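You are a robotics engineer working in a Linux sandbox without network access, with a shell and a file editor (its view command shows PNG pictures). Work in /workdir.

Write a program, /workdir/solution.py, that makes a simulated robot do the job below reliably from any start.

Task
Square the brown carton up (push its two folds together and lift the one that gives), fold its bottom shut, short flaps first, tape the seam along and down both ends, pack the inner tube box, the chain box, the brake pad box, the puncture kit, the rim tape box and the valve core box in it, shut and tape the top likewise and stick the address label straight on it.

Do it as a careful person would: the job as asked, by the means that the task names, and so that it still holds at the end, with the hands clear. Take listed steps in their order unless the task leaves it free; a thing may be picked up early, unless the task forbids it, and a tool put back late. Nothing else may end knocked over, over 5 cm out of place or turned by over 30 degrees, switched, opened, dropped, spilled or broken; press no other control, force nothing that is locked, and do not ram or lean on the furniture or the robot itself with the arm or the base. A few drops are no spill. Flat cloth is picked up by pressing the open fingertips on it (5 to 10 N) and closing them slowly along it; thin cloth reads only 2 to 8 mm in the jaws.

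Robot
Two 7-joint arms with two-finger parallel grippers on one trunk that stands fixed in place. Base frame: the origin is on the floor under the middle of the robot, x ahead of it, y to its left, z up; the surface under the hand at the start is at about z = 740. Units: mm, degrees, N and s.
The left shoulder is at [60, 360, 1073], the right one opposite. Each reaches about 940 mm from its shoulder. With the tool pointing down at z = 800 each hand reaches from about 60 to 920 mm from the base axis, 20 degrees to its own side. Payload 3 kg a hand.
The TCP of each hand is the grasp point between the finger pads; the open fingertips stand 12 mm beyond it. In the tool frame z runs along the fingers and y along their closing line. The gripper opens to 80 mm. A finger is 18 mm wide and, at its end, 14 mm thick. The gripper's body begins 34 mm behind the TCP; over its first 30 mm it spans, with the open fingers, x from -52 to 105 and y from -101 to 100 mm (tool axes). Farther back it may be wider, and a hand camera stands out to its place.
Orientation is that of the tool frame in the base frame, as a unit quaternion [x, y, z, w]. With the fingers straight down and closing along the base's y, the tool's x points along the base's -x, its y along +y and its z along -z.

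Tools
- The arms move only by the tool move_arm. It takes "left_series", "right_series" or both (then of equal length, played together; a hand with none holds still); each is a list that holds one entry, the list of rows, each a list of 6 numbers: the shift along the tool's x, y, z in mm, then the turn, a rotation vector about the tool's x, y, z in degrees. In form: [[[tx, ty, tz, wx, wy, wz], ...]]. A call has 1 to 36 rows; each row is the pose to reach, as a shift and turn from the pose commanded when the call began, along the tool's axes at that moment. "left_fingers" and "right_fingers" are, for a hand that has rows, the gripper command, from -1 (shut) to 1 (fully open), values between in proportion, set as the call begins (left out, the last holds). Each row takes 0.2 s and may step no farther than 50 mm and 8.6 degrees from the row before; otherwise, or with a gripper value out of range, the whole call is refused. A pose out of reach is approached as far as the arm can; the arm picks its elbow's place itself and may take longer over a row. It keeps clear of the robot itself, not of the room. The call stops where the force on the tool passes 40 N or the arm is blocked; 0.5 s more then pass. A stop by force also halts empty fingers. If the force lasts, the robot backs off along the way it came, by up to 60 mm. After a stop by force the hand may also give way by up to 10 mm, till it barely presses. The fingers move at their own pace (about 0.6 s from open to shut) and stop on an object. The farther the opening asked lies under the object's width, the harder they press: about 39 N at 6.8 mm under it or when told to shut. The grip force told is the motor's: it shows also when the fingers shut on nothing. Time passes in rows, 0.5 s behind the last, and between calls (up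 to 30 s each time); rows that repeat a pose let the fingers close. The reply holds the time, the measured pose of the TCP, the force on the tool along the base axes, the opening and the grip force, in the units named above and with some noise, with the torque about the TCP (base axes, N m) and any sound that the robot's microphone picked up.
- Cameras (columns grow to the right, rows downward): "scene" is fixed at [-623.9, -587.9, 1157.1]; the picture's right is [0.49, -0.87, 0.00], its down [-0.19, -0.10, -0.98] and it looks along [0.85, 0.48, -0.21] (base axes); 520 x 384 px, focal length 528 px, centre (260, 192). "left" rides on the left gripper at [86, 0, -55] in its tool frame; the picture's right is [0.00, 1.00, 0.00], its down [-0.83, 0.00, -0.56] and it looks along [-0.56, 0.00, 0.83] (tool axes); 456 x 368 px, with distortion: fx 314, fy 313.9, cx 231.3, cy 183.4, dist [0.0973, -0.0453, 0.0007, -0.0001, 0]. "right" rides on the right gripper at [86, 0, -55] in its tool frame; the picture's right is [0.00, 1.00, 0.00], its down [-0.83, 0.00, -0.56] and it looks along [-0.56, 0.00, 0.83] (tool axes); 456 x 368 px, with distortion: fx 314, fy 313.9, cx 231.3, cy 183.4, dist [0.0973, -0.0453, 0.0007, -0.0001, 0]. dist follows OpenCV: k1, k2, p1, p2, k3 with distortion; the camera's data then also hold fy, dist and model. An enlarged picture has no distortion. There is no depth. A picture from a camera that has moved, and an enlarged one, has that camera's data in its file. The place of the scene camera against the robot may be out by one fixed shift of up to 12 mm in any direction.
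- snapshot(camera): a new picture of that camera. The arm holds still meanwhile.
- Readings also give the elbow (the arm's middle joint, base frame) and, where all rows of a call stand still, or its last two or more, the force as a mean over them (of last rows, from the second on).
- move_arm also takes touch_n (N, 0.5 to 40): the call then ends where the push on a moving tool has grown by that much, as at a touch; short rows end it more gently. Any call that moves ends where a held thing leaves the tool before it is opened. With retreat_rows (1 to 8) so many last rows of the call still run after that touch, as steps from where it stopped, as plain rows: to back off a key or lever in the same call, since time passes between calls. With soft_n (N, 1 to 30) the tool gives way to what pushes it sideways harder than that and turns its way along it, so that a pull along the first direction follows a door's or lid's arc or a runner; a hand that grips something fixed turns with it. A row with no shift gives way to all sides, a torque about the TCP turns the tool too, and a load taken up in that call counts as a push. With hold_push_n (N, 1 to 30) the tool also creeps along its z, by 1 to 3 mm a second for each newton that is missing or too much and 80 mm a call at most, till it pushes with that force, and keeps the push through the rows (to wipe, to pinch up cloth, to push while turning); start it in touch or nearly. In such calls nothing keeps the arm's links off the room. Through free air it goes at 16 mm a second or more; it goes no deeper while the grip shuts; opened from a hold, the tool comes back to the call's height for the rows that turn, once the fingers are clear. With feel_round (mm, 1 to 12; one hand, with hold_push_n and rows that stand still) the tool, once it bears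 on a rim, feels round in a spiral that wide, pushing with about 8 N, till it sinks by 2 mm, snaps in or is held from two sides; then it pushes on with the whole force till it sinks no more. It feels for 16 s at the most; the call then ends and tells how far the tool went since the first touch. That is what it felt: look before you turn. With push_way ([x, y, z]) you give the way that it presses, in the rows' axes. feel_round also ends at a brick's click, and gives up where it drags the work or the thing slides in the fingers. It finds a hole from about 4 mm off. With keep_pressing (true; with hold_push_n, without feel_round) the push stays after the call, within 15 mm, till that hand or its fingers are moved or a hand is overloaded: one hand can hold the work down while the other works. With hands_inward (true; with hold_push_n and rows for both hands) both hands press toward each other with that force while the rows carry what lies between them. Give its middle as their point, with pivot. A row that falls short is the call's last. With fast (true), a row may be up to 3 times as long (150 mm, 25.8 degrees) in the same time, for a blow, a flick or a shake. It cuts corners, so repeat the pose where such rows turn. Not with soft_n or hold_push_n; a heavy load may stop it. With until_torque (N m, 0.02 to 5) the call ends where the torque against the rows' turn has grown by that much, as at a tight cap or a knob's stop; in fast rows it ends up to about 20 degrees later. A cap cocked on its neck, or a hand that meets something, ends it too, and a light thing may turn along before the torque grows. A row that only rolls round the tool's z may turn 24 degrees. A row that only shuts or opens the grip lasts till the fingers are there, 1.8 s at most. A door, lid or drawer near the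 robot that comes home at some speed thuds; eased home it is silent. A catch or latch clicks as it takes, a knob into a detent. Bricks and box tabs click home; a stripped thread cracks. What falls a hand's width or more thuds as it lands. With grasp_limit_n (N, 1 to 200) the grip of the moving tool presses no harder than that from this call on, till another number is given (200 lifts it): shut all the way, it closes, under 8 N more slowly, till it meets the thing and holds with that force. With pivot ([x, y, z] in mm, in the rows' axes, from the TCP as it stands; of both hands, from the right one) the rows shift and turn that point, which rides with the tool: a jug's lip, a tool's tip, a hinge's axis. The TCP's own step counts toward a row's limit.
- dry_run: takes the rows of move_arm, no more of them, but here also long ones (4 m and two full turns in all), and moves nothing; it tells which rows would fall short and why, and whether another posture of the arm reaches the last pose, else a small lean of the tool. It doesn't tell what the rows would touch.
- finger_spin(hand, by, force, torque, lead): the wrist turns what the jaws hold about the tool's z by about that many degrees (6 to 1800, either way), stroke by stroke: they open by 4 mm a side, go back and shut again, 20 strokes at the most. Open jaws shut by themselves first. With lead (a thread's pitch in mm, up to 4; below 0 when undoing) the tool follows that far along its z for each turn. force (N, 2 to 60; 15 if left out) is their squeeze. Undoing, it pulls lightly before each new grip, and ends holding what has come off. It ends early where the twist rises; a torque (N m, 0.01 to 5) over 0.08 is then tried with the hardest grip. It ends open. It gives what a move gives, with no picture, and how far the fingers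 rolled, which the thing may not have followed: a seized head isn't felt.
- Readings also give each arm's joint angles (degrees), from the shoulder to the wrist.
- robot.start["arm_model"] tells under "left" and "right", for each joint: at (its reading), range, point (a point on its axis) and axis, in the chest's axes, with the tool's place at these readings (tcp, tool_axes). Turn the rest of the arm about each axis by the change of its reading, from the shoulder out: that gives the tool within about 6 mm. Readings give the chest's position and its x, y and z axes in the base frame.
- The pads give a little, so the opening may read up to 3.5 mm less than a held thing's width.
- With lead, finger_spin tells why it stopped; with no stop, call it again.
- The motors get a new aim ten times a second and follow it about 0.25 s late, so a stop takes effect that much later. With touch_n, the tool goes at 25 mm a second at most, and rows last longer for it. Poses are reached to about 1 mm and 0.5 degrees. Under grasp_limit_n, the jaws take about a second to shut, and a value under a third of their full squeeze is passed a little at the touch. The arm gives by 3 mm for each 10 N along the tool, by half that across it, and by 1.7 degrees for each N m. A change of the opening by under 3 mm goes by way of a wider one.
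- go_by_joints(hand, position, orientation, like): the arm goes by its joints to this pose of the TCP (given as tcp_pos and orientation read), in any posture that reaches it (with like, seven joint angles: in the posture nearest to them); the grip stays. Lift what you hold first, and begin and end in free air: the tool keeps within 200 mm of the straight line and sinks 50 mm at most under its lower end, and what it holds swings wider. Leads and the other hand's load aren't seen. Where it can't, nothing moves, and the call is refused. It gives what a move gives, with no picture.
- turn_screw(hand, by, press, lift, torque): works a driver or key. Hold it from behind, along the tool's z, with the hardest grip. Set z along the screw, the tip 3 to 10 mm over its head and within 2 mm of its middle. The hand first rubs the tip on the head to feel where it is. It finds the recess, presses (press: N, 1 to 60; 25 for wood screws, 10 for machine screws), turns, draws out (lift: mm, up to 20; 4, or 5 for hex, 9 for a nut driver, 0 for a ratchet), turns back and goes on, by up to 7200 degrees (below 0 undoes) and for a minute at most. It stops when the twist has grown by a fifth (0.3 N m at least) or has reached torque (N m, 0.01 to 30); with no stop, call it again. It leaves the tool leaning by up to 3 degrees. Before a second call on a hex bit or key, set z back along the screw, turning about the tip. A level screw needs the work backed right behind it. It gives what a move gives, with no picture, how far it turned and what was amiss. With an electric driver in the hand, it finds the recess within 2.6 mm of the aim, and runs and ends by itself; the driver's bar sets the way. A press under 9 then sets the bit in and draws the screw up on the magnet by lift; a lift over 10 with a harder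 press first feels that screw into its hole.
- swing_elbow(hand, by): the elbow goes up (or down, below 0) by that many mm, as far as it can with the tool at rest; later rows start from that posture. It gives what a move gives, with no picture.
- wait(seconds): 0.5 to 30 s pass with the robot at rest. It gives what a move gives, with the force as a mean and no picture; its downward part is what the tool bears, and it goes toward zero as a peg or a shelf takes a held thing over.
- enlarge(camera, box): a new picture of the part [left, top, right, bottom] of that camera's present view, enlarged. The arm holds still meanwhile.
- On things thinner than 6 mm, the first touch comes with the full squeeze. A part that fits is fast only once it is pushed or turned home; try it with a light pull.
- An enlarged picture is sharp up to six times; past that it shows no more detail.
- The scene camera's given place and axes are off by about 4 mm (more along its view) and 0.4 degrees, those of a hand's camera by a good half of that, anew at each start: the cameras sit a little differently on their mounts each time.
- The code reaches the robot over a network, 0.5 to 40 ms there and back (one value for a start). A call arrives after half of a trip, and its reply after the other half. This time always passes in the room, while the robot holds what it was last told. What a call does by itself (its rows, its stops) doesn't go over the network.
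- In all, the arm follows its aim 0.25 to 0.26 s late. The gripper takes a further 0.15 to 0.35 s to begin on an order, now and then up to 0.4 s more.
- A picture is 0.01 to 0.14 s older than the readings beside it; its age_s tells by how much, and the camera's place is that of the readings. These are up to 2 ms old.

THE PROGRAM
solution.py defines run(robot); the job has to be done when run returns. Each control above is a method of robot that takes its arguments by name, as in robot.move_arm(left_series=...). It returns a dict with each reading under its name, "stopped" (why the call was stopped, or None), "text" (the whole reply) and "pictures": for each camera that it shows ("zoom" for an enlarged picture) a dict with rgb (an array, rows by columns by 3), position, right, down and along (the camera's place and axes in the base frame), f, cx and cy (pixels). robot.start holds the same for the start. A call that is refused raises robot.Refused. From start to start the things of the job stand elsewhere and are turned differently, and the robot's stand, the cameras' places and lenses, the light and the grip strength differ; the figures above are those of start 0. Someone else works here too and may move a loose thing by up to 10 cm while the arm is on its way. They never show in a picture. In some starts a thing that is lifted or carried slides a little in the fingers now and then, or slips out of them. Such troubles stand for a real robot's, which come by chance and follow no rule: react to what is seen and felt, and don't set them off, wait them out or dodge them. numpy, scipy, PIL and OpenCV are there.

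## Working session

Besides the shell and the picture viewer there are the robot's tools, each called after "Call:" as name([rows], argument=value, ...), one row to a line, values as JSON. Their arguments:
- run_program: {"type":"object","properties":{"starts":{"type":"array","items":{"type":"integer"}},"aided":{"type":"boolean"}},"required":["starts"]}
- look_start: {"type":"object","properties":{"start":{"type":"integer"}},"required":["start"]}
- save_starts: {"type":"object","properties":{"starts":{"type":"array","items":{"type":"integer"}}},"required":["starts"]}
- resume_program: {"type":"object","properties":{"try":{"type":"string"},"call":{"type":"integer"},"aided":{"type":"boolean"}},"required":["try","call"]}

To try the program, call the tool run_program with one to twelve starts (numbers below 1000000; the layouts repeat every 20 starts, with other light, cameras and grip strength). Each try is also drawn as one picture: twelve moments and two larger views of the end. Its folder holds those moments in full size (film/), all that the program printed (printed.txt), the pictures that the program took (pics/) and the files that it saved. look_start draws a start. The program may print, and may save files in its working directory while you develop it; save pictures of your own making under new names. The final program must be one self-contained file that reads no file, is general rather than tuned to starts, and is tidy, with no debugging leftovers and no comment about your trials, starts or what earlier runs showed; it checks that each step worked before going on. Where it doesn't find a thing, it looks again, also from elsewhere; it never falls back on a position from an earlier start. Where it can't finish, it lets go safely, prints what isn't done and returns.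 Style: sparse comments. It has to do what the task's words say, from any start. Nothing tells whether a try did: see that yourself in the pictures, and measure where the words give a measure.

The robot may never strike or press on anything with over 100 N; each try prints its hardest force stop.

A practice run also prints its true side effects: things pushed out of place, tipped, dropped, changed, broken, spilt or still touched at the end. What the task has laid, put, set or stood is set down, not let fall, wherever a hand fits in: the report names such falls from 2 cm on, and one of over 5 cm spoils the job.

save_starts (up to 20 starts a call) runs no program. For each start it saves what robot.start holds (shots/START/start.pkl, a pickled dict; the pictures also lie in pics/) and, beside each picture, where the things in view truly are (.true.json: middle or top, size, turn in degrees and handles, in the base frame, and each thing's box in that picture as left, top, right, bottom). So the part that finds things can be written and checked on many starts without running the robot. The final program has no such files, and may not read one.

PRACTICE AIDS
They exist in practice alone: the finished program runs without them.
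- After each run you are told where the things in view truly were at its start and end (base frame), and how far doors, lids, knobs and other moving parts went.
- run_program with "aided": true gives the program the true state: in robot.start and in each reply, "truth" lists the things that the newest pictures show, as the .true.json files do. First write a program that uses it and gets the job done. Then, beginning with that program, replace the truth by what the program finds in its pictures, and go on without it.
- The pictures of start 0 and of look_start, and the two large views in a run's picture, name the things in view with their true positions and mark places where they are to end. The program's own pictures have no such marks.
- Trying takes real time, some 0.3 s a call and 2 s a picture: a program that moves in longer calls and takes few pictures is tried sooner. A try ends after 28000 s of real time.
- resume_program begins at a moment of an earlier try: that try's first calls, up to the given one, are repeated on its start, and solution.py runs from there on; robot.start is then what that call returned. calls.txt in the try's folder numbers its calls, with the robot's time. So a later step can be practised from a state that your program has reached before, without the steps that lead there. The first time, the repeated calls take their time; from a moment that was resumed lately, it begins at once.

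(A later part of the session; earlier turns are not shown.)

```bash
cd /workdir; cat src/e_poses.py; sed -n 1,250p src/f_job.py
```

```text
# ---------------------------------------------------------------- hand poses in the carton's frame
# side is 1 for the left hand and -1 for the right one; press is how far the aim lies inside the card.

CREASE = -110 * Y  # the edge on which the carton stays while it is opened
OPENING = [(a, np.interp(a, (35, 60, 80, 100, 130), (0, 17, 28, 35, 42)), np.interp(a, (8, 20, 60, 90), (7, 3.5, 2, 1)))
           for a in (4, 6, 8, 11, 14, 17, *range(20, 131, 5), 134)]
LOWERING = [(140, 36, 1), (130, 30, 1), (120, 23, 1), (110, 15, 1), (101, 8, 1)]
TUBE_STANDING = vec(0, 78.5, 126.5), rot(Z, -90) @ rot(Y, 90)
TUBE_GRIP, END_GRIP = 104, 100
GUN_PITCH = 8  # slanting pads hold the handle over a greater length
GUN_GRIP = vec(-168, 33, 1), lean(-X, GUN_PITCH)
GUN_WEIGHT, GUN_MIDDLE = 4.2 * Z, vec(52, 19, 0)
PARKED = {'left': (vec(430, 400, 1080), DOWN), 'right': (vec(430, -400, 1080), DOWN)}
LABEL_GRIP_SEED = -34, 8, 2, 161, 80, 56, -31
PACKING = {  # place of the box's underside, roll and pitch there, pitch and offset of the grasp
    'puncture kit': ((-52, -32, 8), 18, 8, -4, 24),
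    'rim tape box': ((-56, 36, 8), 22, 16, 18, -12),
    'valve core box': ((49, 39, 8), 20, 16, 18, -12),
    'brake pad box': ((50, -31, 8), 18, 8, 2, 25),
    'inner tube box': ((3, 0, 4), 0, 8, 8, 0),
    'chain box': ((3, 0, 46), 0, 4, 4, 0),
}


def on_flat(side, press):
    return rest(lean(side * Y, 5), -40, 40, vec(0, side * 110 - 75, 8 - press), Z)


def on_fold(side, x, twist, opening, tip, press, dz=0):
    """On a fold of the flat carton, opened by `opening`, its lower long wall tipped up by `tip`."""
    if side > 0:
        p = CREASE + (x, 220 * cos(tip) + 3.5 * sin(min(opening, 90)) - press, 2.5 + 220 * sin(tip) + dz)
        return touch(p, lean(Y, np.clip(opening - tip - 48, 0, 70)), (-9, 0, 12))
    p = CREASE + (x, press - 150 * cos(opening - tip), 4.4 + 150 * sin(opening - tip) + dz)
    twist *= np.interp(opening, (25, 60), (1, 0))
    return touch(p, rot(X, 9 + tip) @ rot(Z, twist) @ DOWN, (-9 * np.clip(twist / 5, -1, 1), -40, 12))


def underside(opening, tip):
    """Points on the two lower walls of the opening carton."""
    folds = 220 * vec(0, cos(tip), sin(tip)), 150 * vec(0, -cos(opening - tip), sin(opening - tip))
    return np.array([CREASE + x * X + k * fold for x in np.linspace(-127, 127, 12) for k in np.linspace(0, 1, 10) for fold in folds])


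def sliding(flat, tube, opening):
    """The carton's frame while it is opened and slides on its crease to the place `tube`."""
    return between(flat, tube, np.interp(opening, (10, 50, 130), (0, 0.12, 1)), CREASE)


def on_tube(side, press, rolls):
    return touch(vec(0, side * (113.5 - press), TUBE_GRIP), rot(Y, rolls[side < 0]) @ lean(side * Y, 48), (-9, 0, 12))


def on_end(side, press, height, tilt):
    edge = -9 if tilt < 90 else 9
    return touch(vec(side * (113.5 - press), 0, height - edge), lean(side * X, tilt), (edge, 0, 12))


def on_short(side, rim, a, off=0, away=0):
    """One finger on the outer face of a short flap that is folded inward by a."""
    hinge, out, along, face = flap_frame('short', side, rim, a)
    tilt = np.interp(a, (130, 170), (15, 5))
    R = frame(-Z * cos(tilt) - out * sin(tilt), Y)
    if a < 0:
        return touch(hinge + 72 * along + (1 + off) * face + away * out, R, (0, -side * 58, -10))
    p = hinge + np.interp(a, (0, 30, 110, 150), (50, 42, 42, 33)) * along + (1 + off) * face + away * out
    return rest(R, -side * 40, -side * 54, p, face)


def on_long(side, rim, a, off=0, away=0):
    """Both fingers on the outer face of a long flap that is folded inward by a; the right hand leans to make room."""
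    hinge, out, along, face = flap_frame('long', side, rim, a)
    tilt = 12 if side > 0 else np.interp(a, (0, 60), (28, 42))
    if a < -tilt:
        return touch(hinge + 76 * along + (3.5 + off) * face + away * out, lean(out, tilt), (-9, 0, -18))
    return rest(lean(out, tilt), -30, 30, hinge + 45 * along + (3.5 + off) * face + away * out, face)


def in_flap(side, kind, a, off=0):
    """Both fingers on the inner face of a top flap that is bent outward by a."""
    hinge, out, along, face = flap_frame(kind, side, RIM_UPRIGHT, -a)
    return rest(lean(out, np.interp(a, (0, 40), (27, 15))), -27, 27, hinge + (HINGE[kind][3] - 20) * along - off * face, -face)


def on_shorts(dz):
    return rest(lean(Y, 8), -40, 40, vec(0, 48, RIM_UPRIGHT - 0.5 + dz), Z)


def on_seam(rim, dz):
    return touch(vec(-60, 0, rim + 3.5 + dz), lean(X, 0))


def beside_seam(rim, dz):
    return rest(lean(Y, 45), -30, 30, vec(20, 58, rim + 3.5 + dz), Z)


def taping(rim, x, z, tilt, grip=GUN_GRIP):
    """The hand that holds the gun's roller at x along the seam and z over the rim, its handle tilted ahead."""
    ahead, behind = X * sin(tilt) - Z * cos(tilt), X * cos(tilt) + Z * sin(tilt)
    return mul((vec(x, 0, rim + z), np.column_stack([ahead, behind, np.cross(ahead, behind)])), grip)


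def on_label(p, slant, curl=52):
    """The fingers at the label's free end, coming from its right side at a slant, the end bent up by `curl`."""
    closing, along = vec(sin(curl), 0, cos(curl)), vec(-cos(curl), 0, sin(curl))
    return touch(vec(*p), frame(Y * cos(slant) - along * sin(slant), Y + along))


def box_grasp(name, size):
    pitch, offset = PACKING[name][3:]
    offset = np.clip(offset, 12 - size[0] / 2, size[0] / 2 - 12)
    return touch(vec(0, offset, size[2] / 2 - 12), lean(Y, -pitch))


def box_release(name, size):
    """The hand that sets a box down in the carton, tilted so that the hand's body stays over the opening."""
    (x, y, z), roll, pitch = PACKING[name][:3]
    grasp = box_grasp(name, size)
    R = rot(Y, -roll * np.sign(x)) @ lean(Y, -pitch) @ grasp[1].T
    return mul((vec(x, y, z + np.abs(R[2]) @ (size[1], size[0], size[2]) / 2), R), grasp)


def flipping(start, end, k):
    """The carton's pose and the hands' tilt when the share k of the turn from bottom up to upright is done."""
    level = between(start, end, k)
    R = level[1] @ rot(X, 180 * k)
    return (level[0] + 190 * Z - R[:, 2] * END_GRIP, R), np.interp(k, (0, 0.35, 0.7, 1), (54, 90, 90, 116))


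def both(pose, *cases):
    """The poses of the left and of the right hand for each case."""
    return [[pose(side, *case) for case in cases] for side in (1, -1)]


def joined(*works):
    return [sum(poses, []) for poses in zip(*works)]


def carried(hands, *cartons):
    return [[mul(carton, pose) for carton in cartons for pose in poses] for poses in hands]


class Roller:
    """Guides the tape gun's roller over the carton by feel. Places and forces are (x, z), as in `taping`."""

    def __init__(self, bot, carton, rim, droop):
        self.bot, self.carton, self.rim = bot, carton, rim
        self.grip = GUN_GRIP[0], lean(-X, GUN_PITCH + droop)
        self.at, self.tilt, self.push, self.normal, self.feeds = vec(0, 0), 0, vec(0, 0), 0, False
        self.width, self.pried = bot.gap('right'), 0

    def go(self, x, z, tilt, step=6, turn=7.5):
        bot, self.at, self.tilt = self.bot, vec(x, z), tilt
        bot.move(right=mul(self.carton, taping(self.rim, x, z, tilt, self.grip)), step=step, turn=turn, hold=1)
        self.feeds |= bot.heard('rip')
        self.pried = bot.gap('right') - self.width
        axes = mul(bot.pose('right'), inv(self.grip))[1]
        ahead = (bot.force('right') + GUN_WEIGHT) @ axes[:, 0]
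        # Across the handle, the torque tells the force better than the force reading does.
        torque = 1000 * vec(*bot.reply['right_torque']) + np.cross(axes @ GUN_MIDDLE, GUN_WEIGHT)
        behind = (GUN_GRIP[0][1] * ahead - torque @ axes[:, 2]) / GUN_GRIP[0][0]
        self.push = (axes @ (ahead, behind, 0) @ self.carton[1])[::2]

    def advance(self, length, want, tilt=None, **pace):
        """One step along the surface, pressing more or less so that the push nears `want`."""
        out = vec(cos(self.normal), sin(self.normal))
        give = 0.3 + cos(self.normal - self.tilt) ** 2
        back = (self.push @ out - want) * give
        if self.push @ out > 2:
            back = max(back, 5 * (self.pried - 0.7))
        self.go(*self.at + length * vec(-out[1], out[0]) + np.clip(back, -3, 6) * out, self.tilt if tilt is None else tilt, **pace)
        if self.pried > 5:
            raise Failed('the roller is caught')

    def presses(self, force, pried):
        """Whether the roller pushes that hard, or as hard as the grip allows."""
        return self.push @ heading(self.normal)[:2] > force or self.pried > pried

    def follow(self, normals, length, want, until):
        """Rolls on over a surface whose normal lies between the two angles."""
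        for _ in range(20):
            if until(*self.at):
                return
            turn = wrap(bearing(self.push) + 8 - self.normal) if np.linalg.norm(self.push) > 1.5 else 30
            self.normal = np.clip(self.normal + np.clip(turn, -40, 30), *normals)
            self.advance(length, want)
        raise Failed('the roller does not follow the carton')


# ---------------------------------------------------------------- the job

SURVEY = (((440, 330), (440, -300)), ((680, 330), (680, -300)), ((680, 20), None), ((440, 20), None))
SPLAYED, SHUT = -66, 64
FOOT = wire(block((-113.5, 113.5), (-78.5, 78.5), (10,)), 14)
FLAT_MIDDLE = -75 * Y


def place_of(pose):
    return vec(*pose[0][:2], bearing(pose[1][:, 0]))


def hands_at(carton):
    """The hands that take the +y and the -y side of the flat or lying carton."""
    return HANDS if carton[1][1, 1] > -0.4 else HANDS[::-1]


def askew(carton, hands):
    return abs(wrap(place_of(carton)[2] + 180 * (hands != HANDS)))


def box_solid(p):
    return solid(spot(*p[:3]), (-p[3] / 2, p[3] / 2), (-p[4] / 2, p[4] / 2), (0, p[5]))


def feeder_solid(label):
    return solid(spot(*label), (-57, 85), (-60, 60), (0, 75))


def carton_solids(carton, rim, flaps):
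    found = [solid(carton, (-114, 114), (-79, 79), (0, rim))]
    for (kind, side), a in zip(FLAPS, flaps):
        hinge, out, along, face = flap_frame(kind, side, rim, a)
        half = 108 if kind == 'long' else 73
        flap = mul(carton, (hinge, np.column_stack([np.cross(along, face), along, face])))
        found.append(solid(flap, (-half, half), (0, 76), (0, 4)))
    return found


class Job:
    """What is known about the bench, and the steps. Each step looks before it acts and may be run again."""

    def __init__(self, robot):
        self.bot = Robot(robot)
        self.flat = self.tube = self.carton = self.gun = self.label = self.leaflet = self.edge = None
        self.rim, self.flaps = RIM_BOTTOM_UP, vec(0, 0, 0, 0)
        self.goods, self.fallen = {}, set()
        self.gun_home = self.handle = None
        self.troubled = 0  # how often the present step has failed
        self.clamped, self.held = False, {}  # held: by hand, the pose and opening with which its load is put back

    # ---- looking

    def scan(self, offset=(0, 0)):
        views = []
        for targets in SURVEY:
            poses = {hand: camera_pose(vec(*np.add(xy, offset), TABLE), -X, 14 + (xy[0] - 440) / 22, 495)
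                     for hand, xy in zip(HANDS, targets) if xy}
            self.bot.travel(**poses, gaps=80)
            views += [self.bot.look(hand) for hand in poses]
        return views

    def seek(self, what, finder, *sources):
        """What the finder makes of the first set of views in which it finds the thing."""
        for source in sources:
            found = finder(source())
            if found is not None:
                return found
        raise Failed(f'the {what} is not to be seen')

    def look_around(self, pose, height, turn=0, distance=430):
        """Pictures from both hands, one on each side of something of that height."""
        poses = [camera_pose(up(pose, height / 2)[0], side * heading(90 + turn), 36, distance) for side in (1, -1)]
        self.bot.travel(*poses, gaps=80)
        for hand in HANDS:
            self.bot.unwind(hand)
        return [self.bot.look(hand) for hand in HANDS]

    def around(self, pose, height):
        return [functools.partial(self.look_around, pose, height, *case) for case in ((0, 430), (-25, 480), (20, 480))]

    def see_flat(self):
        self.flat = spot(*self.seek('flat carton', lambda views: find_flat(views, self.flat[0][:2]),
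                                    *self.around((apply(self.flat, FLAT_MIDDLE), None), 0), self.scan))

    def see_carton(self):
        p = self.seek('carton', lambda views: find_carton(views, self.rim, place_of(self.carton), self.flaps),
                      *self.around(self.carton, self.rim + 40))
        self.carton, self.shear, self.flaps = spot(*p[:3]), p[3], p[4:]

    def is_free(self, p, name):
        """Whether a box could stand at p, given the other things on the bench."""
        return (p[0] > self.edge - 20 and np.linalg.norm(p[:2] - self.flat[0][:2]) < 620
                and clearance(vec(*p[:2], TABLE + 10)[None], self.solids(name, carton=True)) > 4)

    def close_in(self, what, hand, place, finder, grasp, height, gap):
        """Hovers over a loose thing until it is seen twice in one place, and returns that."""
        def hover(dz, opening):
            pose = grasp(place)
            over = up(pose, dz)
            while clearance(hand_points(over, opening), self.solids(what, carton=True)) < 0:
                over = up(over, 40)
            self.bot.travel(**{hand: over}, gaps=opening, then={hand: [pose]})
            return [self.bot.look(hand)]
        for looks in range(6):
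            before, place = place, self.seek(what, lambda views: finder(views, place),
                                             lambda: hover(height, gap), lambda: hover(300, 80), self.scan)
            if looks and np.linalg.norm(place[:2] - before[:2]) < 6:
                return place
        raise Failed(f'the {what} is not seen twice in one place')

    def survey(self):
        scans = [functools.cache(functools.partial(self.scan, offset)) for offset in ((0, 0), (-70, 90), (60, -70))]
        self.edge = find_edge(scans[0]())
        self.flat = spot(*self.seek('flat carton', find_flat, *scans))
        self.gun = self.seek('tape gun', find_gun, *scans)
        self.label = self.seek('address label', find_label, *scans)
        self.leaflet = find_leaflet(scans[0](), self.flat[0][:2] + (290, -40))
        self.goods = {}
        for name in sorted(GOODS, key=lambda name: (GOODS[name][1] is None, -GOODS[name][0][0])):
            self.goods[name] = self.seek(name, lambda views: find_box(views, name, lambda p: self.is_free(p, name)), *scans)

    # ---- planning

    def solids(self, but=None, carton=False):
        """The things that stand on the bench."""
        gun = spot(*self.gun, GUN_Z)
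        found = [box_solid(p) for name, p in self.goods.items() if name != but]
        found.append(feeder_solid(self.label))
        if but != 'tape gun':
            found += [solid(gun, (-295, -163), (19, 41), (-30, 13)), solid(gun, (-70, 14), (-14, 22), (-30, 28)),
                      solid(gun, (-175, -60), (15, 75), (-30, -26)), solid(gun, (-105, -105), (57, 57), (-30, 28), 52.5)]
        if self.leaflet is not None:
            found.append(solid(mul(spot(*self.leaflet), (0 * Z, rot(Y, 36))), (0, 200), (-230, 230), (0, 330)))
        if carton and self.carton is None:
            found.append(solid(self.flat, (-127, 127), (-260, 110), (0, 20)))
        elif carton:
            found += carton_solids(self.carton, self.rim, self.flaps)
        return found

    def best_place(self, places, work, hands=HANDS, more=lambda place: 0):
        """Of (cost, place) pairs, the place at which the hands reach the poses of `work` with the most room."""
        places, solids = sorted(places, key=lambda pair: pair[0])[:400], self.solids()
        strain = sum(self.bot.arm[hand].postures([mul(place, pose) for _, place in places for pose in poses])[1]
                     .reshape(len(places), -1).max(1) for hand, poses in zip(hands, work))
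        points = np.vstack([hand_points(pose, 80) for poses in work for pose in poses])

        def troubles(place):
            yield crowding(apply(place, points), solids)
            yield more(place)
        return choose([(cost + extra, place) for (cost, place), extra in zip(places, strain)], troubles)[1]

    def plan(self, now, yaws, work, more=lambda place: 0):
        """A free place on the bench for the standing carton, near `now`."""
        solids = self.solids()
        places = [spot(x, y, yaw) for x in np.arange(max(self.edge + 60, 380), 660, 22) for y in range(-132, 201, 22) for yaw in yaws]
        return self.best_place([(0.01 * np.linalg.norm(place[0] - now[0]) + crowding(apply(place, FOOT), solids, 20)
                                 + max(0, self.edge + 5 - apply(place, FOOT)[:, 0].min()) / 6, place) for place in places], work, more=more)

    def plan_drag(self):
        """The way along which to slide the flat carton so that the fingers get at its folds."""
        flat, solids, foot = self.flat, self.solids(), underside(0, 0)
        room = min(clearance(apply(flat, foot), solids), 10)

        def way(goal):
            return [between(flat, goal, k, FLAT_MIDDLE) for k in np.linspace(0, 1, 6)]

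        def troubles(goal):
            yield max(0, self.edge + 30 - apply(goal, block((0,), (-260, 110), (0,)))[:, 0].min()) / 3
            yield from (max(0, room - clearance(apply(place, foot), solids)) ** 2 for place in way(goal)[::-1])
            yield self.plan_touch(goal)[0] + askew(goal, hands_at(flat)) / 12
        moves = itertools.product(range(-60, 61, 20), range(-48, 49, 12), range(-18, 19, 6))
        return way(choose([(4 * any((dx, dy, turn)) + np.hypot(dx, dy) / 25 + abs(turn) / 15,
                            touch(apply(flat, FLAT_MIDDLE) + (dx, dy, 0), rot(Z, turn) @ flat[1], FLAT_MIDDLE))
                           for dx, dy, turn in moves], troubles)[1])

    def plan_tube(self, touches):
        """Where the carton is to lie once it is squared."""
        flat, solids, foot = self.flat, self.solids(), underside(90, 0)
        places = [mul(flat, spot(dx, dy, turn, 0)) for dx in range(-150, 151, 25) for dy in range(-175, -24, 25) for turn in range(-63, 64, 9)]
        places = [(np.linalg.norm(place[0] - apply(flat, -80 * Y)) / 60 + angle(place[1].T @ flat[1]) / 40 + askew(place, hands_at(flat)) / 12
                   + crowding(apply(place, foot), solids)
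                   + max(0, self.edge + 70 - place[0][0]) / 3, place) for place in places]
        work = joined(both(on_fold, (*touches, *LOWERING[0]), (*touches, *LOWERING[-1])), both(on_tube, (-18, (-30, -30))))
        passing = [(a, np.vstack([underside(a, tip), *(hand_points(on_fold(side, *touches, a, tip, 0), 50 - 30 * side) for side in (1, -1))]))
                   for a, tip, _ in OPENING[10::3]]
        return self.best_place(places, work, hands_at(flat),
                               lambda place: max(crowding(apply(sliding(flat, place, a), points), solids, 8) for a, points in passing))

    def plan_touch(self, flat):
        """The cost of, and the place and twist for, the fingers at the folds of the flat carton."""
        solids = self.solids()

        def crowded(touches):
            for side, gap, weight in ((-1, 80, 0.5), (1, 40, 0.25)):
                yield crowding(hand_points(mul(flat, on_fold(side, *touches, 2, 0, -6)), gap), solids, 10) * weight
        return choose([(abs(x + 10) / 30 + abs(twist) / 15, (x, twist)) for x in (-40, -25, -10, 15, 40) for twist in (-50, -25, 0, 25, 50)], crowded)

    def station(self):
        """The place at which the long flaps are folded and the seam is taped."""
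        rim = self.rim
        work = joined(both(on_end, (-20, rim - 27, 15)), both(on_long, (rim, min(self.flaps[2:]), 0, 30), (rim, 90)),
                      [[on_seam(rim, 0), beside_seam(rim, 0)],
                       [taping(rim, *case) for case in ((150, 63, 0), (140, -52, 0), (-127, -60, 56), (-160, 83, 20))]])
        hand = hand_points(self.gun_grasp(self.gun), 55)
        gun = apply(mul(taping(rim, 145, -52, 0), inv(GUN_GRIP)), np.vstack([disc(0, 0, 15, (-28, 28)), disc(-105, 57, 53, (-28, 28))]))
        solids = self.solids()

        def more(place):
            return (crowding(hand, [solid(place, (-114, 114), (-79, 79), (0, rim + 60))], 20) + crowding(apply(place, gun), solids)
                    + abs(bearing(place[1][:, 0]) - 36) / 8)
        return self.plan(self.carton, range(18, 55, 6), work, more)

    # ---- taking and leaving things

    def squeeze(self):
        """The force with which the hands press toward each other."""
        bot = self.bot
        return (bot.force('left') - bot.force('right')) @ unit(bot.aim['left'][0] - bot.aim['right'][0]) / 2

    def clamp(self, carton, grip, later, hands=HANDS, gap=80, lift=0):
        """Takes the carton between both hands with grip(side, press), and returns their poses in its frame."""
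        def at(press, dz=0):
            return dict(zip(hands, carried(both(grip, (press,)), up(carton, dz))))
        self.bot.travel(**{hand: poses[0] for hand, poses in at(-18).items()}, gaps=gap,
                        then=dict(zip(hands, carried(both(grip, (2,)), carton, *later))))
        press, dz = 2, 0
        while press < 16:
            self.bot.move(**at(press, dz), step=8, hold=2)
            self.clamped = self.squeeze() > 4
            if self.squeeze() < 11:
                press += (13.5 - self.squeeze()) / 3.2
            elif dz < lift:
                dz = lift
            else:
                return both(grip, (press,))
        raise Failed('the hands do not get hold of the carton')

    def bear(self, *ways, **options):
        """Moves the hands that hold the carton."""
        self.bot.move(*ways, **options)
        if self.squeeze() < 2.5:
            self.clamped = False
            raise Failed('the carton has slipped out of the hands')

    def set_down(self, place, held, clear):
        self.bot.move(*carried(held, up(place, 7)), step=20)
        self.bot.move(*carried(held, place), step=3, hold=1)
```

```bash
cd /workdir; sed -n 251,520p src/f_job.py
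```

```text
        self.clamped = False
        self.bot.move(*carried(clear, place), step=7)

    def drag(self, way):
        """Slides the flat carton with the fingertips pressed on it."""
        bot, hands = self.bot, hands_at(self.flat)

        def on(presses, *places):
            return {hand: [mul(place, on_flat(side, press)) for place in places] for hand, side, press in zip(hands, (1, -1), presses)}
        presses = np.zeros(2)
        bot.travel(**{hand: poses[0] for hand, poses in on(presses - 25, self.flat).items()}, gaps=80, then=on(presses, *way))
        for _ in range(3):
            bot.move(**on(presses, self.flat), step=6, hold=2)
            presses += [(6 - bot.force(hand)[2]) / 3.3 for hand in hands]
        bot.move(**on(presses, *way), step=10, turn=3, hold=1)
        self.flat = way[-1]
        bot.move(**on(presses - 30, self.flat), step=15)

    def carry(self, goal):
        def grip(side, press):
            return on_end(side, press, self.rim - 27, 15)
        way = [between(self.carton, goal, k) for k in np.linspace(0, 1, 8)]
        lift = 7 if clearance(np.vstack([apply(place, FOOT) for place in way]), self.solids()) > 8 else 68
        held = self.clamp(self.carton, grip, [up(way[4], lift), goal])
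        self.bear(*carried(held, *(up(place, lift) for place in way)), step=20)
        self.carton = goal
        self.set_down(goal, held, both(grip, (-20,)))

    def sweep(self, pose, cases, **options):
        self.bot.move(*carried(both(pose, *cases), self.carton), **options)

    def start_at(self, pose, first, last, gap):
        begins, ends = zip(*carried(both(pose, first, last), self.carton))
        self.bot.travel(*begins, gaps=gap, then={hand: [end] for hand, end in zip(HANDS, ends)})

    def reach(self, what, hand, grasp, opening):
        bot = self.bot
        bot.travel(**{hand: up(grasp, 45)}, gaps=opening)
        bot.move(**{hand: grasp}, step=8, touch_n=9)
        if bot.pose(hand)[0][2] > grasp[0][2] + 6:
            raise Failed(f'the fingers do not get round the {what}')

    def grip(self, what, hand, width, opening):
        self.bot.move(gaps={hand: 0}, hold=5)
        if abs(self.bot.gap(hand) - width) > 4.5:
            self.bot.move(gaps={hand: opening}, hold=3)
            raise Failed(f'the {what} is not in the hand')

    def put(self, hand, pose, opening, leeway=np.inf, touch_n=3.5):
        """Lowers what the hand holds until it touches, and leaves it there."""
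        bot = self.bot
        bot.travel(**{hand: up(pose, 50)}, then={hand: [pose]})
        bot.move(**{hand: up(pose, -10)}, step=4, touch_n=touch_n)
        if bot.pose(hand)[0][2] - pose[0][2] > leeway:
            raise Failed('something is in the way')
        bot.move(gaps={hand: opening}, hold=3)
        del self.held[hand]
        bot.move(**{hand: up(bot.aim[hand], 110)}, step=30)

    def let_go(self):
        """Sets down what the hands hold and draws them back from the work."""
        bot = self.bot
        for hand in HANDS:
            bot.settle(hand)
        if self.clamped:
            self.clamped = False
            bot.move(*(up(bot.aim[hand], -200) for hand in HANDS), step=5, touch_n=6)
            apart = 22 * unit(bot.aim['left'][0] - bot.aim['right'][0])
            bot.move(shift(bot.aim['left'], apart), shift(bot.aim['right'], -apart), step=8)
        back = [shift(pose, -20 * pose[1][:, 2] * (hand not in self.held)) for hand, pose in bot.aim.items()]
        levels = bot.above + 40, bot.above + (200 if 'right' in self.held else 40)
        for hand, pose, z in zip(HANDS[::-1], back[::-1], levels[::-1]):
            with contextlib.suppress(Short):
                bot.move(**{hand: [pose, at_height(pose, max(pose[0][2], z))]}, step=20)
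        if 'left' in self.held:
            self.put('left', *self.held['left'])
        if 'right' in self.held:
            self.put_gun_back()

    # ---- the steps

    def plan_clamp(self, tube):
        """The cost and the rolls of the two hands for taking the lying carton by its ends."""
        solids, plans = self.solids(), []
        for hand, side in zip(hands_at(tube), (1, -1)):
            def troubles(roll):
                pose = mul(tube, on_tube(side, -18, (roll, roll)))
                yield crowding(hand_points(pose, 72), solids)
                yield self.bot.arm[hand].strain([pose])[0]
            plans.append(choose([(abs(roll + 35) / 6, roll) for roll in (-35, -25, -15, -45)], troubles))
        costs, rolls = zip(*plans)
        return sum(costs), rolls

    def square(self):
        """Pushes the two folds together, lifts the one that gives, and presses past square so that it stays."""
        if self.tube is not None:
            p = find_tube(self.look_around(self.tube, 157), place_of(self.tube))
            if p is not None and abs(p[3]) < 35:
                self.tube, self.shear = spot(*p[:3]), p[3]
                return
            self.tube = None
        self.see_flat()
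        way = self.plan_drag()
        if not is_near(way[-1], self.flat, 5, 3):
            self.drag(way)
            self.see_flat()
        bot, flat, hands = self.bot, self.flat, hands_at(self.flat)
        touches = self.plan_touch(flat)[1]
        tube = self.plan_tube(touches)

        def folds(*cases, slid=0):
            return {hand: [mul(sliding(flat, tube, case[0] + 90 * slid), on_fold(side, *touches, *case)) for case in cases]
                    for hand, side in zip(hands, (1, -1))}
        opening, lowering = folds(*OPENING), folds(*LOWERING, slid=1)
        # Coming from over the carton, the fingers can't land on something that lies beside a fold.
        bot.travel(**{hand: poses[0] for hand, poses in folds((2, 0, 12, 60)).items()}, gaps=dict(zip(hands, (40, 80))),
                   then={hand: opening[hand][::3] + lowering[hand] for hand in hands})
        seen, share = fit([(v, v.card, flat_model) for v in map(bot.look, HANDS)], place_of(flat), (15, 15, 10))
        if share < 0.3 or np.linalg.norm(seen[:2] - flat[0][:2]) > 12:
            raise Failed('the flat carton has been moved')
        bot.move(**folds((2, 0, 12, 14), (2, 0, -7, 14), (2, 0, -7, 8)), step=12)
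        bot.move(**folds((2, 0, -7)), step=4, hold=1)
        bot.move(**folds((2, 0, 7)), step=2, hold=2)
        if min(side * bot.force(hand) @ flat[1][:, 1] for hand, side in zip(hands, (1, -1))) < 4:
            raise Failed('the fingers do not bear on the two folds')
        self.tube, bot.above = tube, TABLE + 190
        bot.move(**opening, step=10, hold=2)
        bot.move(**lowering, step=10, hold=2)
        plus, minus = folds((92, 5, -10), (92, 5, -12, 8), (92, 5, -70, 50), slid=1).values()
        bot.move(**dict(zip(hands, (plus[0], minus[1]))), step=4)
        bot.move(**dict(zip(hands, (up(plus[0], 100), minus[2]))))
        self.see_tube()
        if abs(self.shear) > 35:
            raise Failed('the carton does not stay open')

    def see_tube(self):
        p = self.seek('squared carton', lambda views: find_tube(views, place_of(self.tube)), *self.around(self.tube, 157))
        self.tube, self.shear = spot(*p[:3]), p[3]

    def tube_at(self, height, aside=0):
        return mul(self.tube, ((height * sin(self.shear) + aside) * Y, np.eye(3)))

    def make_room(self):
        """Pushes the lying carton aside where a hand could not get at its end."""
        foot = wire(block((-125, 125), (-114, 114), (10,)), 20)

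        def troubles(aside):
            yield crowding(apply(self.tube_at(0, aside), foot), self.solids(), 5)
            yield self.plan_clamp(self.tube_at(TUBE_GRIP, aside))[0]
        aside = choose([(8 * (aside != 0) + abs(aside) / 15, aside) for aside in range(-80, 81, 20)], troubles)[1]
        if aside:
            side = -np.sign(aside)
            hand = hands_at(self.tube)[int(side < 0)]
            push = [mul(self.tube_at(130), touch(vec(0, side * (113.5 - press), 130), lean(side * Y, 22), (-9, 0, 12)))
                    for press in (-25, abs(aside), abs(aside) - 25)]
            self.bot.travel(**{hand: push[0]}, gaps=72, then={hand: push})
            self.bot.move(**{hand: push}, step=8)
            self.tube = self.tube_at(0, aside)
            self.see_tube()

    def stand_up(self):
        """Stands the tube on its top flaps."""
        if self.carton is not None:
            return
        self.make_room()
        tube = self.tube_at(TUBE_GRIP)
        hands, rolls = hands_at(tube), self.plan_clamp(tube)[1]
        order = 1 if hands == HANDS else -1
        standing = mul((0 * Z, rot(Z, 90 - 90 * order)), TUBE_STANDING)
        work = joined(carried(both(on_tube, (-15, rolls)), standing)[::order], both(on_short, (self.rim, 0), (self.rim, 170)),
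                      both(on_end, (-20, self.rim - 27, 15)))
        goal = self.plan(tube, range(72, 97, 8), work)
        grip = TUBE_GRIP * Z, np.eye(3)
        ends = mul(tube, grip), mul(mul(goal, standing), grip)
        way = [mul(at_height(between(*ends, k), TABLE + 215), inv(grip)) for k in np.linspace(0, 1, 13)]
        held = self.clamp(tube, lambda side, press: on_tube(side, press, rolls), [*way[::4], mul(goal, standing)], hands, 72, 20)[::order]
        self.bot.above = TABLE + 280
        self.bear(*carried(held, *way), step=25, turn=5)
        self.carton = goal
        self.set_down(mul(goal, standing), held, both(on_tube, (-20, rolls))[::order])
        self.see_carton()

    def fold_shorts(self):
        """Bends both short flaps in so far that they stay down."""
        rim, end = self.rim, 170 if self.rim == RIM_BOTTOM_UP else 135
        begin = round(min(self.flaps[:2])) if min(self.flaps[:2]) < -15 else 0
        self.start_at(on_short, (rim, begin, 0, 20), (rim, end), 80)
        self.sweep(on_short, [(rim, a) for a in (*range(begin, 0, 8), *range(5, end, 10), end)], step=10, hold=2)
        self.sweep(on_short, [(rim, a) for a in range(end, 69, -15)], step=20)
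        self.flaps[:2] = 90 if rim == RIM_BOTTOM_UP else 70
        self.see_carton()
        if min(self.flaps[:2]) < 50:
            raise Failed('the short flaps do not stay down')

    def to_station(self):
        goal = self.station()
        if not is_near(goal, self.carton, 20, 5):
            self.carry(goal)
            self.see_carton()

    def fold_longs(self):
        """Folds both long flaps over the short ones; they spring back about half way."""
        bot, rim, carton = self.bot, self.rim, self.carton
        begin = [round(a) if a < -15 else 0 for a in self.flaps[2:]]

        def arc(side, a):
            return [mul(carton, on_long(side, rim, b)) for b in (*range(a, 0, 8), *range(0, 91, 10))]
        if self.flaps[2] > -35 or self.flaps[3] > 15:
            self.start_at(on_long, (rim, min(begin), 0, 20), (rim, 90), 60)
            bot.move(arc(1, min(begin)), arc(-1, min(begin)), step=10, hold=2)
        else:
            # The goods keep the short flaps from being bent far in, so one hand holds them down at first.
            bot.travel(mul(carton, on_shorts(40)), mul(carton, on_long(-1, rim, begin[1], 0, 30)), gaps={'left': 80, 'right': 60},
                       then={'left': arc(1, begin[0])[::4], 'right': arc(-1, begin[0])[::4]})
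            bot.move(left=mul(carton, on_shorts(-4)), step=12, hold=1)
            bot.move(right=arc(-1, begin[1]) + [mul(carton, on_long(-1, rim, 90, -3.5))], step=10, hold=2)
            beside = mul(carton, on_long(1, rim, begin[0], 0, 30))
            bot.move(left=[mul(carton, on_shorts(90)), up(beside, 100), beside], gaps=60)
            bot.move(left=arc(1, begin[0]), step=10, hold=2)
        # A crease that was bent outward before needs longer to set.
        self.sweep(on_long, [(rim, 90, -3.5)], hold=2 if rim == RIM_BOTTOM_UP else 30)
        self.sweep(on_long, [(rim, 70), (rim, 50), (rim, 30), (rim, 30, 20)], step=15)
        self.flaps[2:] = 42
        self.see_carton()
        if min(self.flaps[2:]) < 28:
            raise Failed('the long flaps do not stay in')

    def gun_grasp(self, p):
        """The hand on the gun's handle, rolled so far that its body clears the label feeder."""
        options = [(roll / 4, mul(spot(*p, GUN_Z), (GUN_GRIP[0], rot(X, -roll) @ GUN_GRIP[1]))) for roll in (4, 8, 12, 16)]
        return choose(options, lambda pose: [crowding(hand_points(pose, 55), [feeder_solid(self.label)], 6)])[1]

    def take_gun(self):
        bot = self.bot
        self.gun = self.close_in('tape gun', 'right', self.gun, find_gun, self.gun_grasp, 110, 50)
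        if self.gun_home is None:
            self.gun_home = self.gun
        grasp, head = self.gun_grasp(self.gun), mul(spot(*self.gun), (12 * X, np.eye(3)))
        self.reach('tape gun', 'right', shift(grasp, -9 * head[1][:, 0]), 50)
        # With a finger set against the tape roll, the handle does not twist so easily.
        bot.move(gaps={'right': 30}, hold=2)
        bot.move(right=shift(grasp, 4 * head[1][:, 0]), step=5)
        self.grip('tape gun', 'right', 22.5, 50)
        grasp, head = (shift(pose, 4 * head[1][:, 0]) for pose in (grasp, head))
        self.gun = self.gun_home
        self.held['right'] = self.gun_grasp(self.gun_home), 55
        self.handle = handle_edge(bot.look('right'), bot.pose('right'))
        # Held level, the gun would droop between the fingers, so it is first tipped up on its head.
        tipped = [mul(up((head[0], head[1] @ rot(Y, a)), 2 + a / 10), mul(inv(head), grasp)) for a in (1, 3, *range(6, 43, 4))]
        bot.move(right=tipped + eased(tipped[-1], (grasp[0] + 300 * Z, head[1] @ rot(Y, 55) @ head[1].T @ grasp[1]), 10))

    def droop(self):
        """How far the gun has turned between the fingers since it was picked up."""
        edge = handle_edge(self.bot.look('right'), self.bot.pose('right'))
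        droop = 0.85 * np.degrees(np.arctan2(self.handle[2] - edge[2], edge[0]))
        if abs(droop) > 13:
            raise Failed('the tape gun has turned in the fingers')
        return droop

    def put_gun_back(self):
        bot = self.bot
        if self.gun_home is None:
            return
        bot.travel(left=camera_pose(up(self.carton, 100)[0], Y, 36, 430))
        if 'right' not in self.held and self.gun is not self.gun_home:
            self.take_gun()
        if 'right' in self.held:
            place, opening = self.held['right']
            bot.move(right=eased(bot.aim['right'], up(place, 300), 18) + eased(up(place, 300), up(place, 50), 16))
            self.put('right', place, opening, touch_n=6)
```

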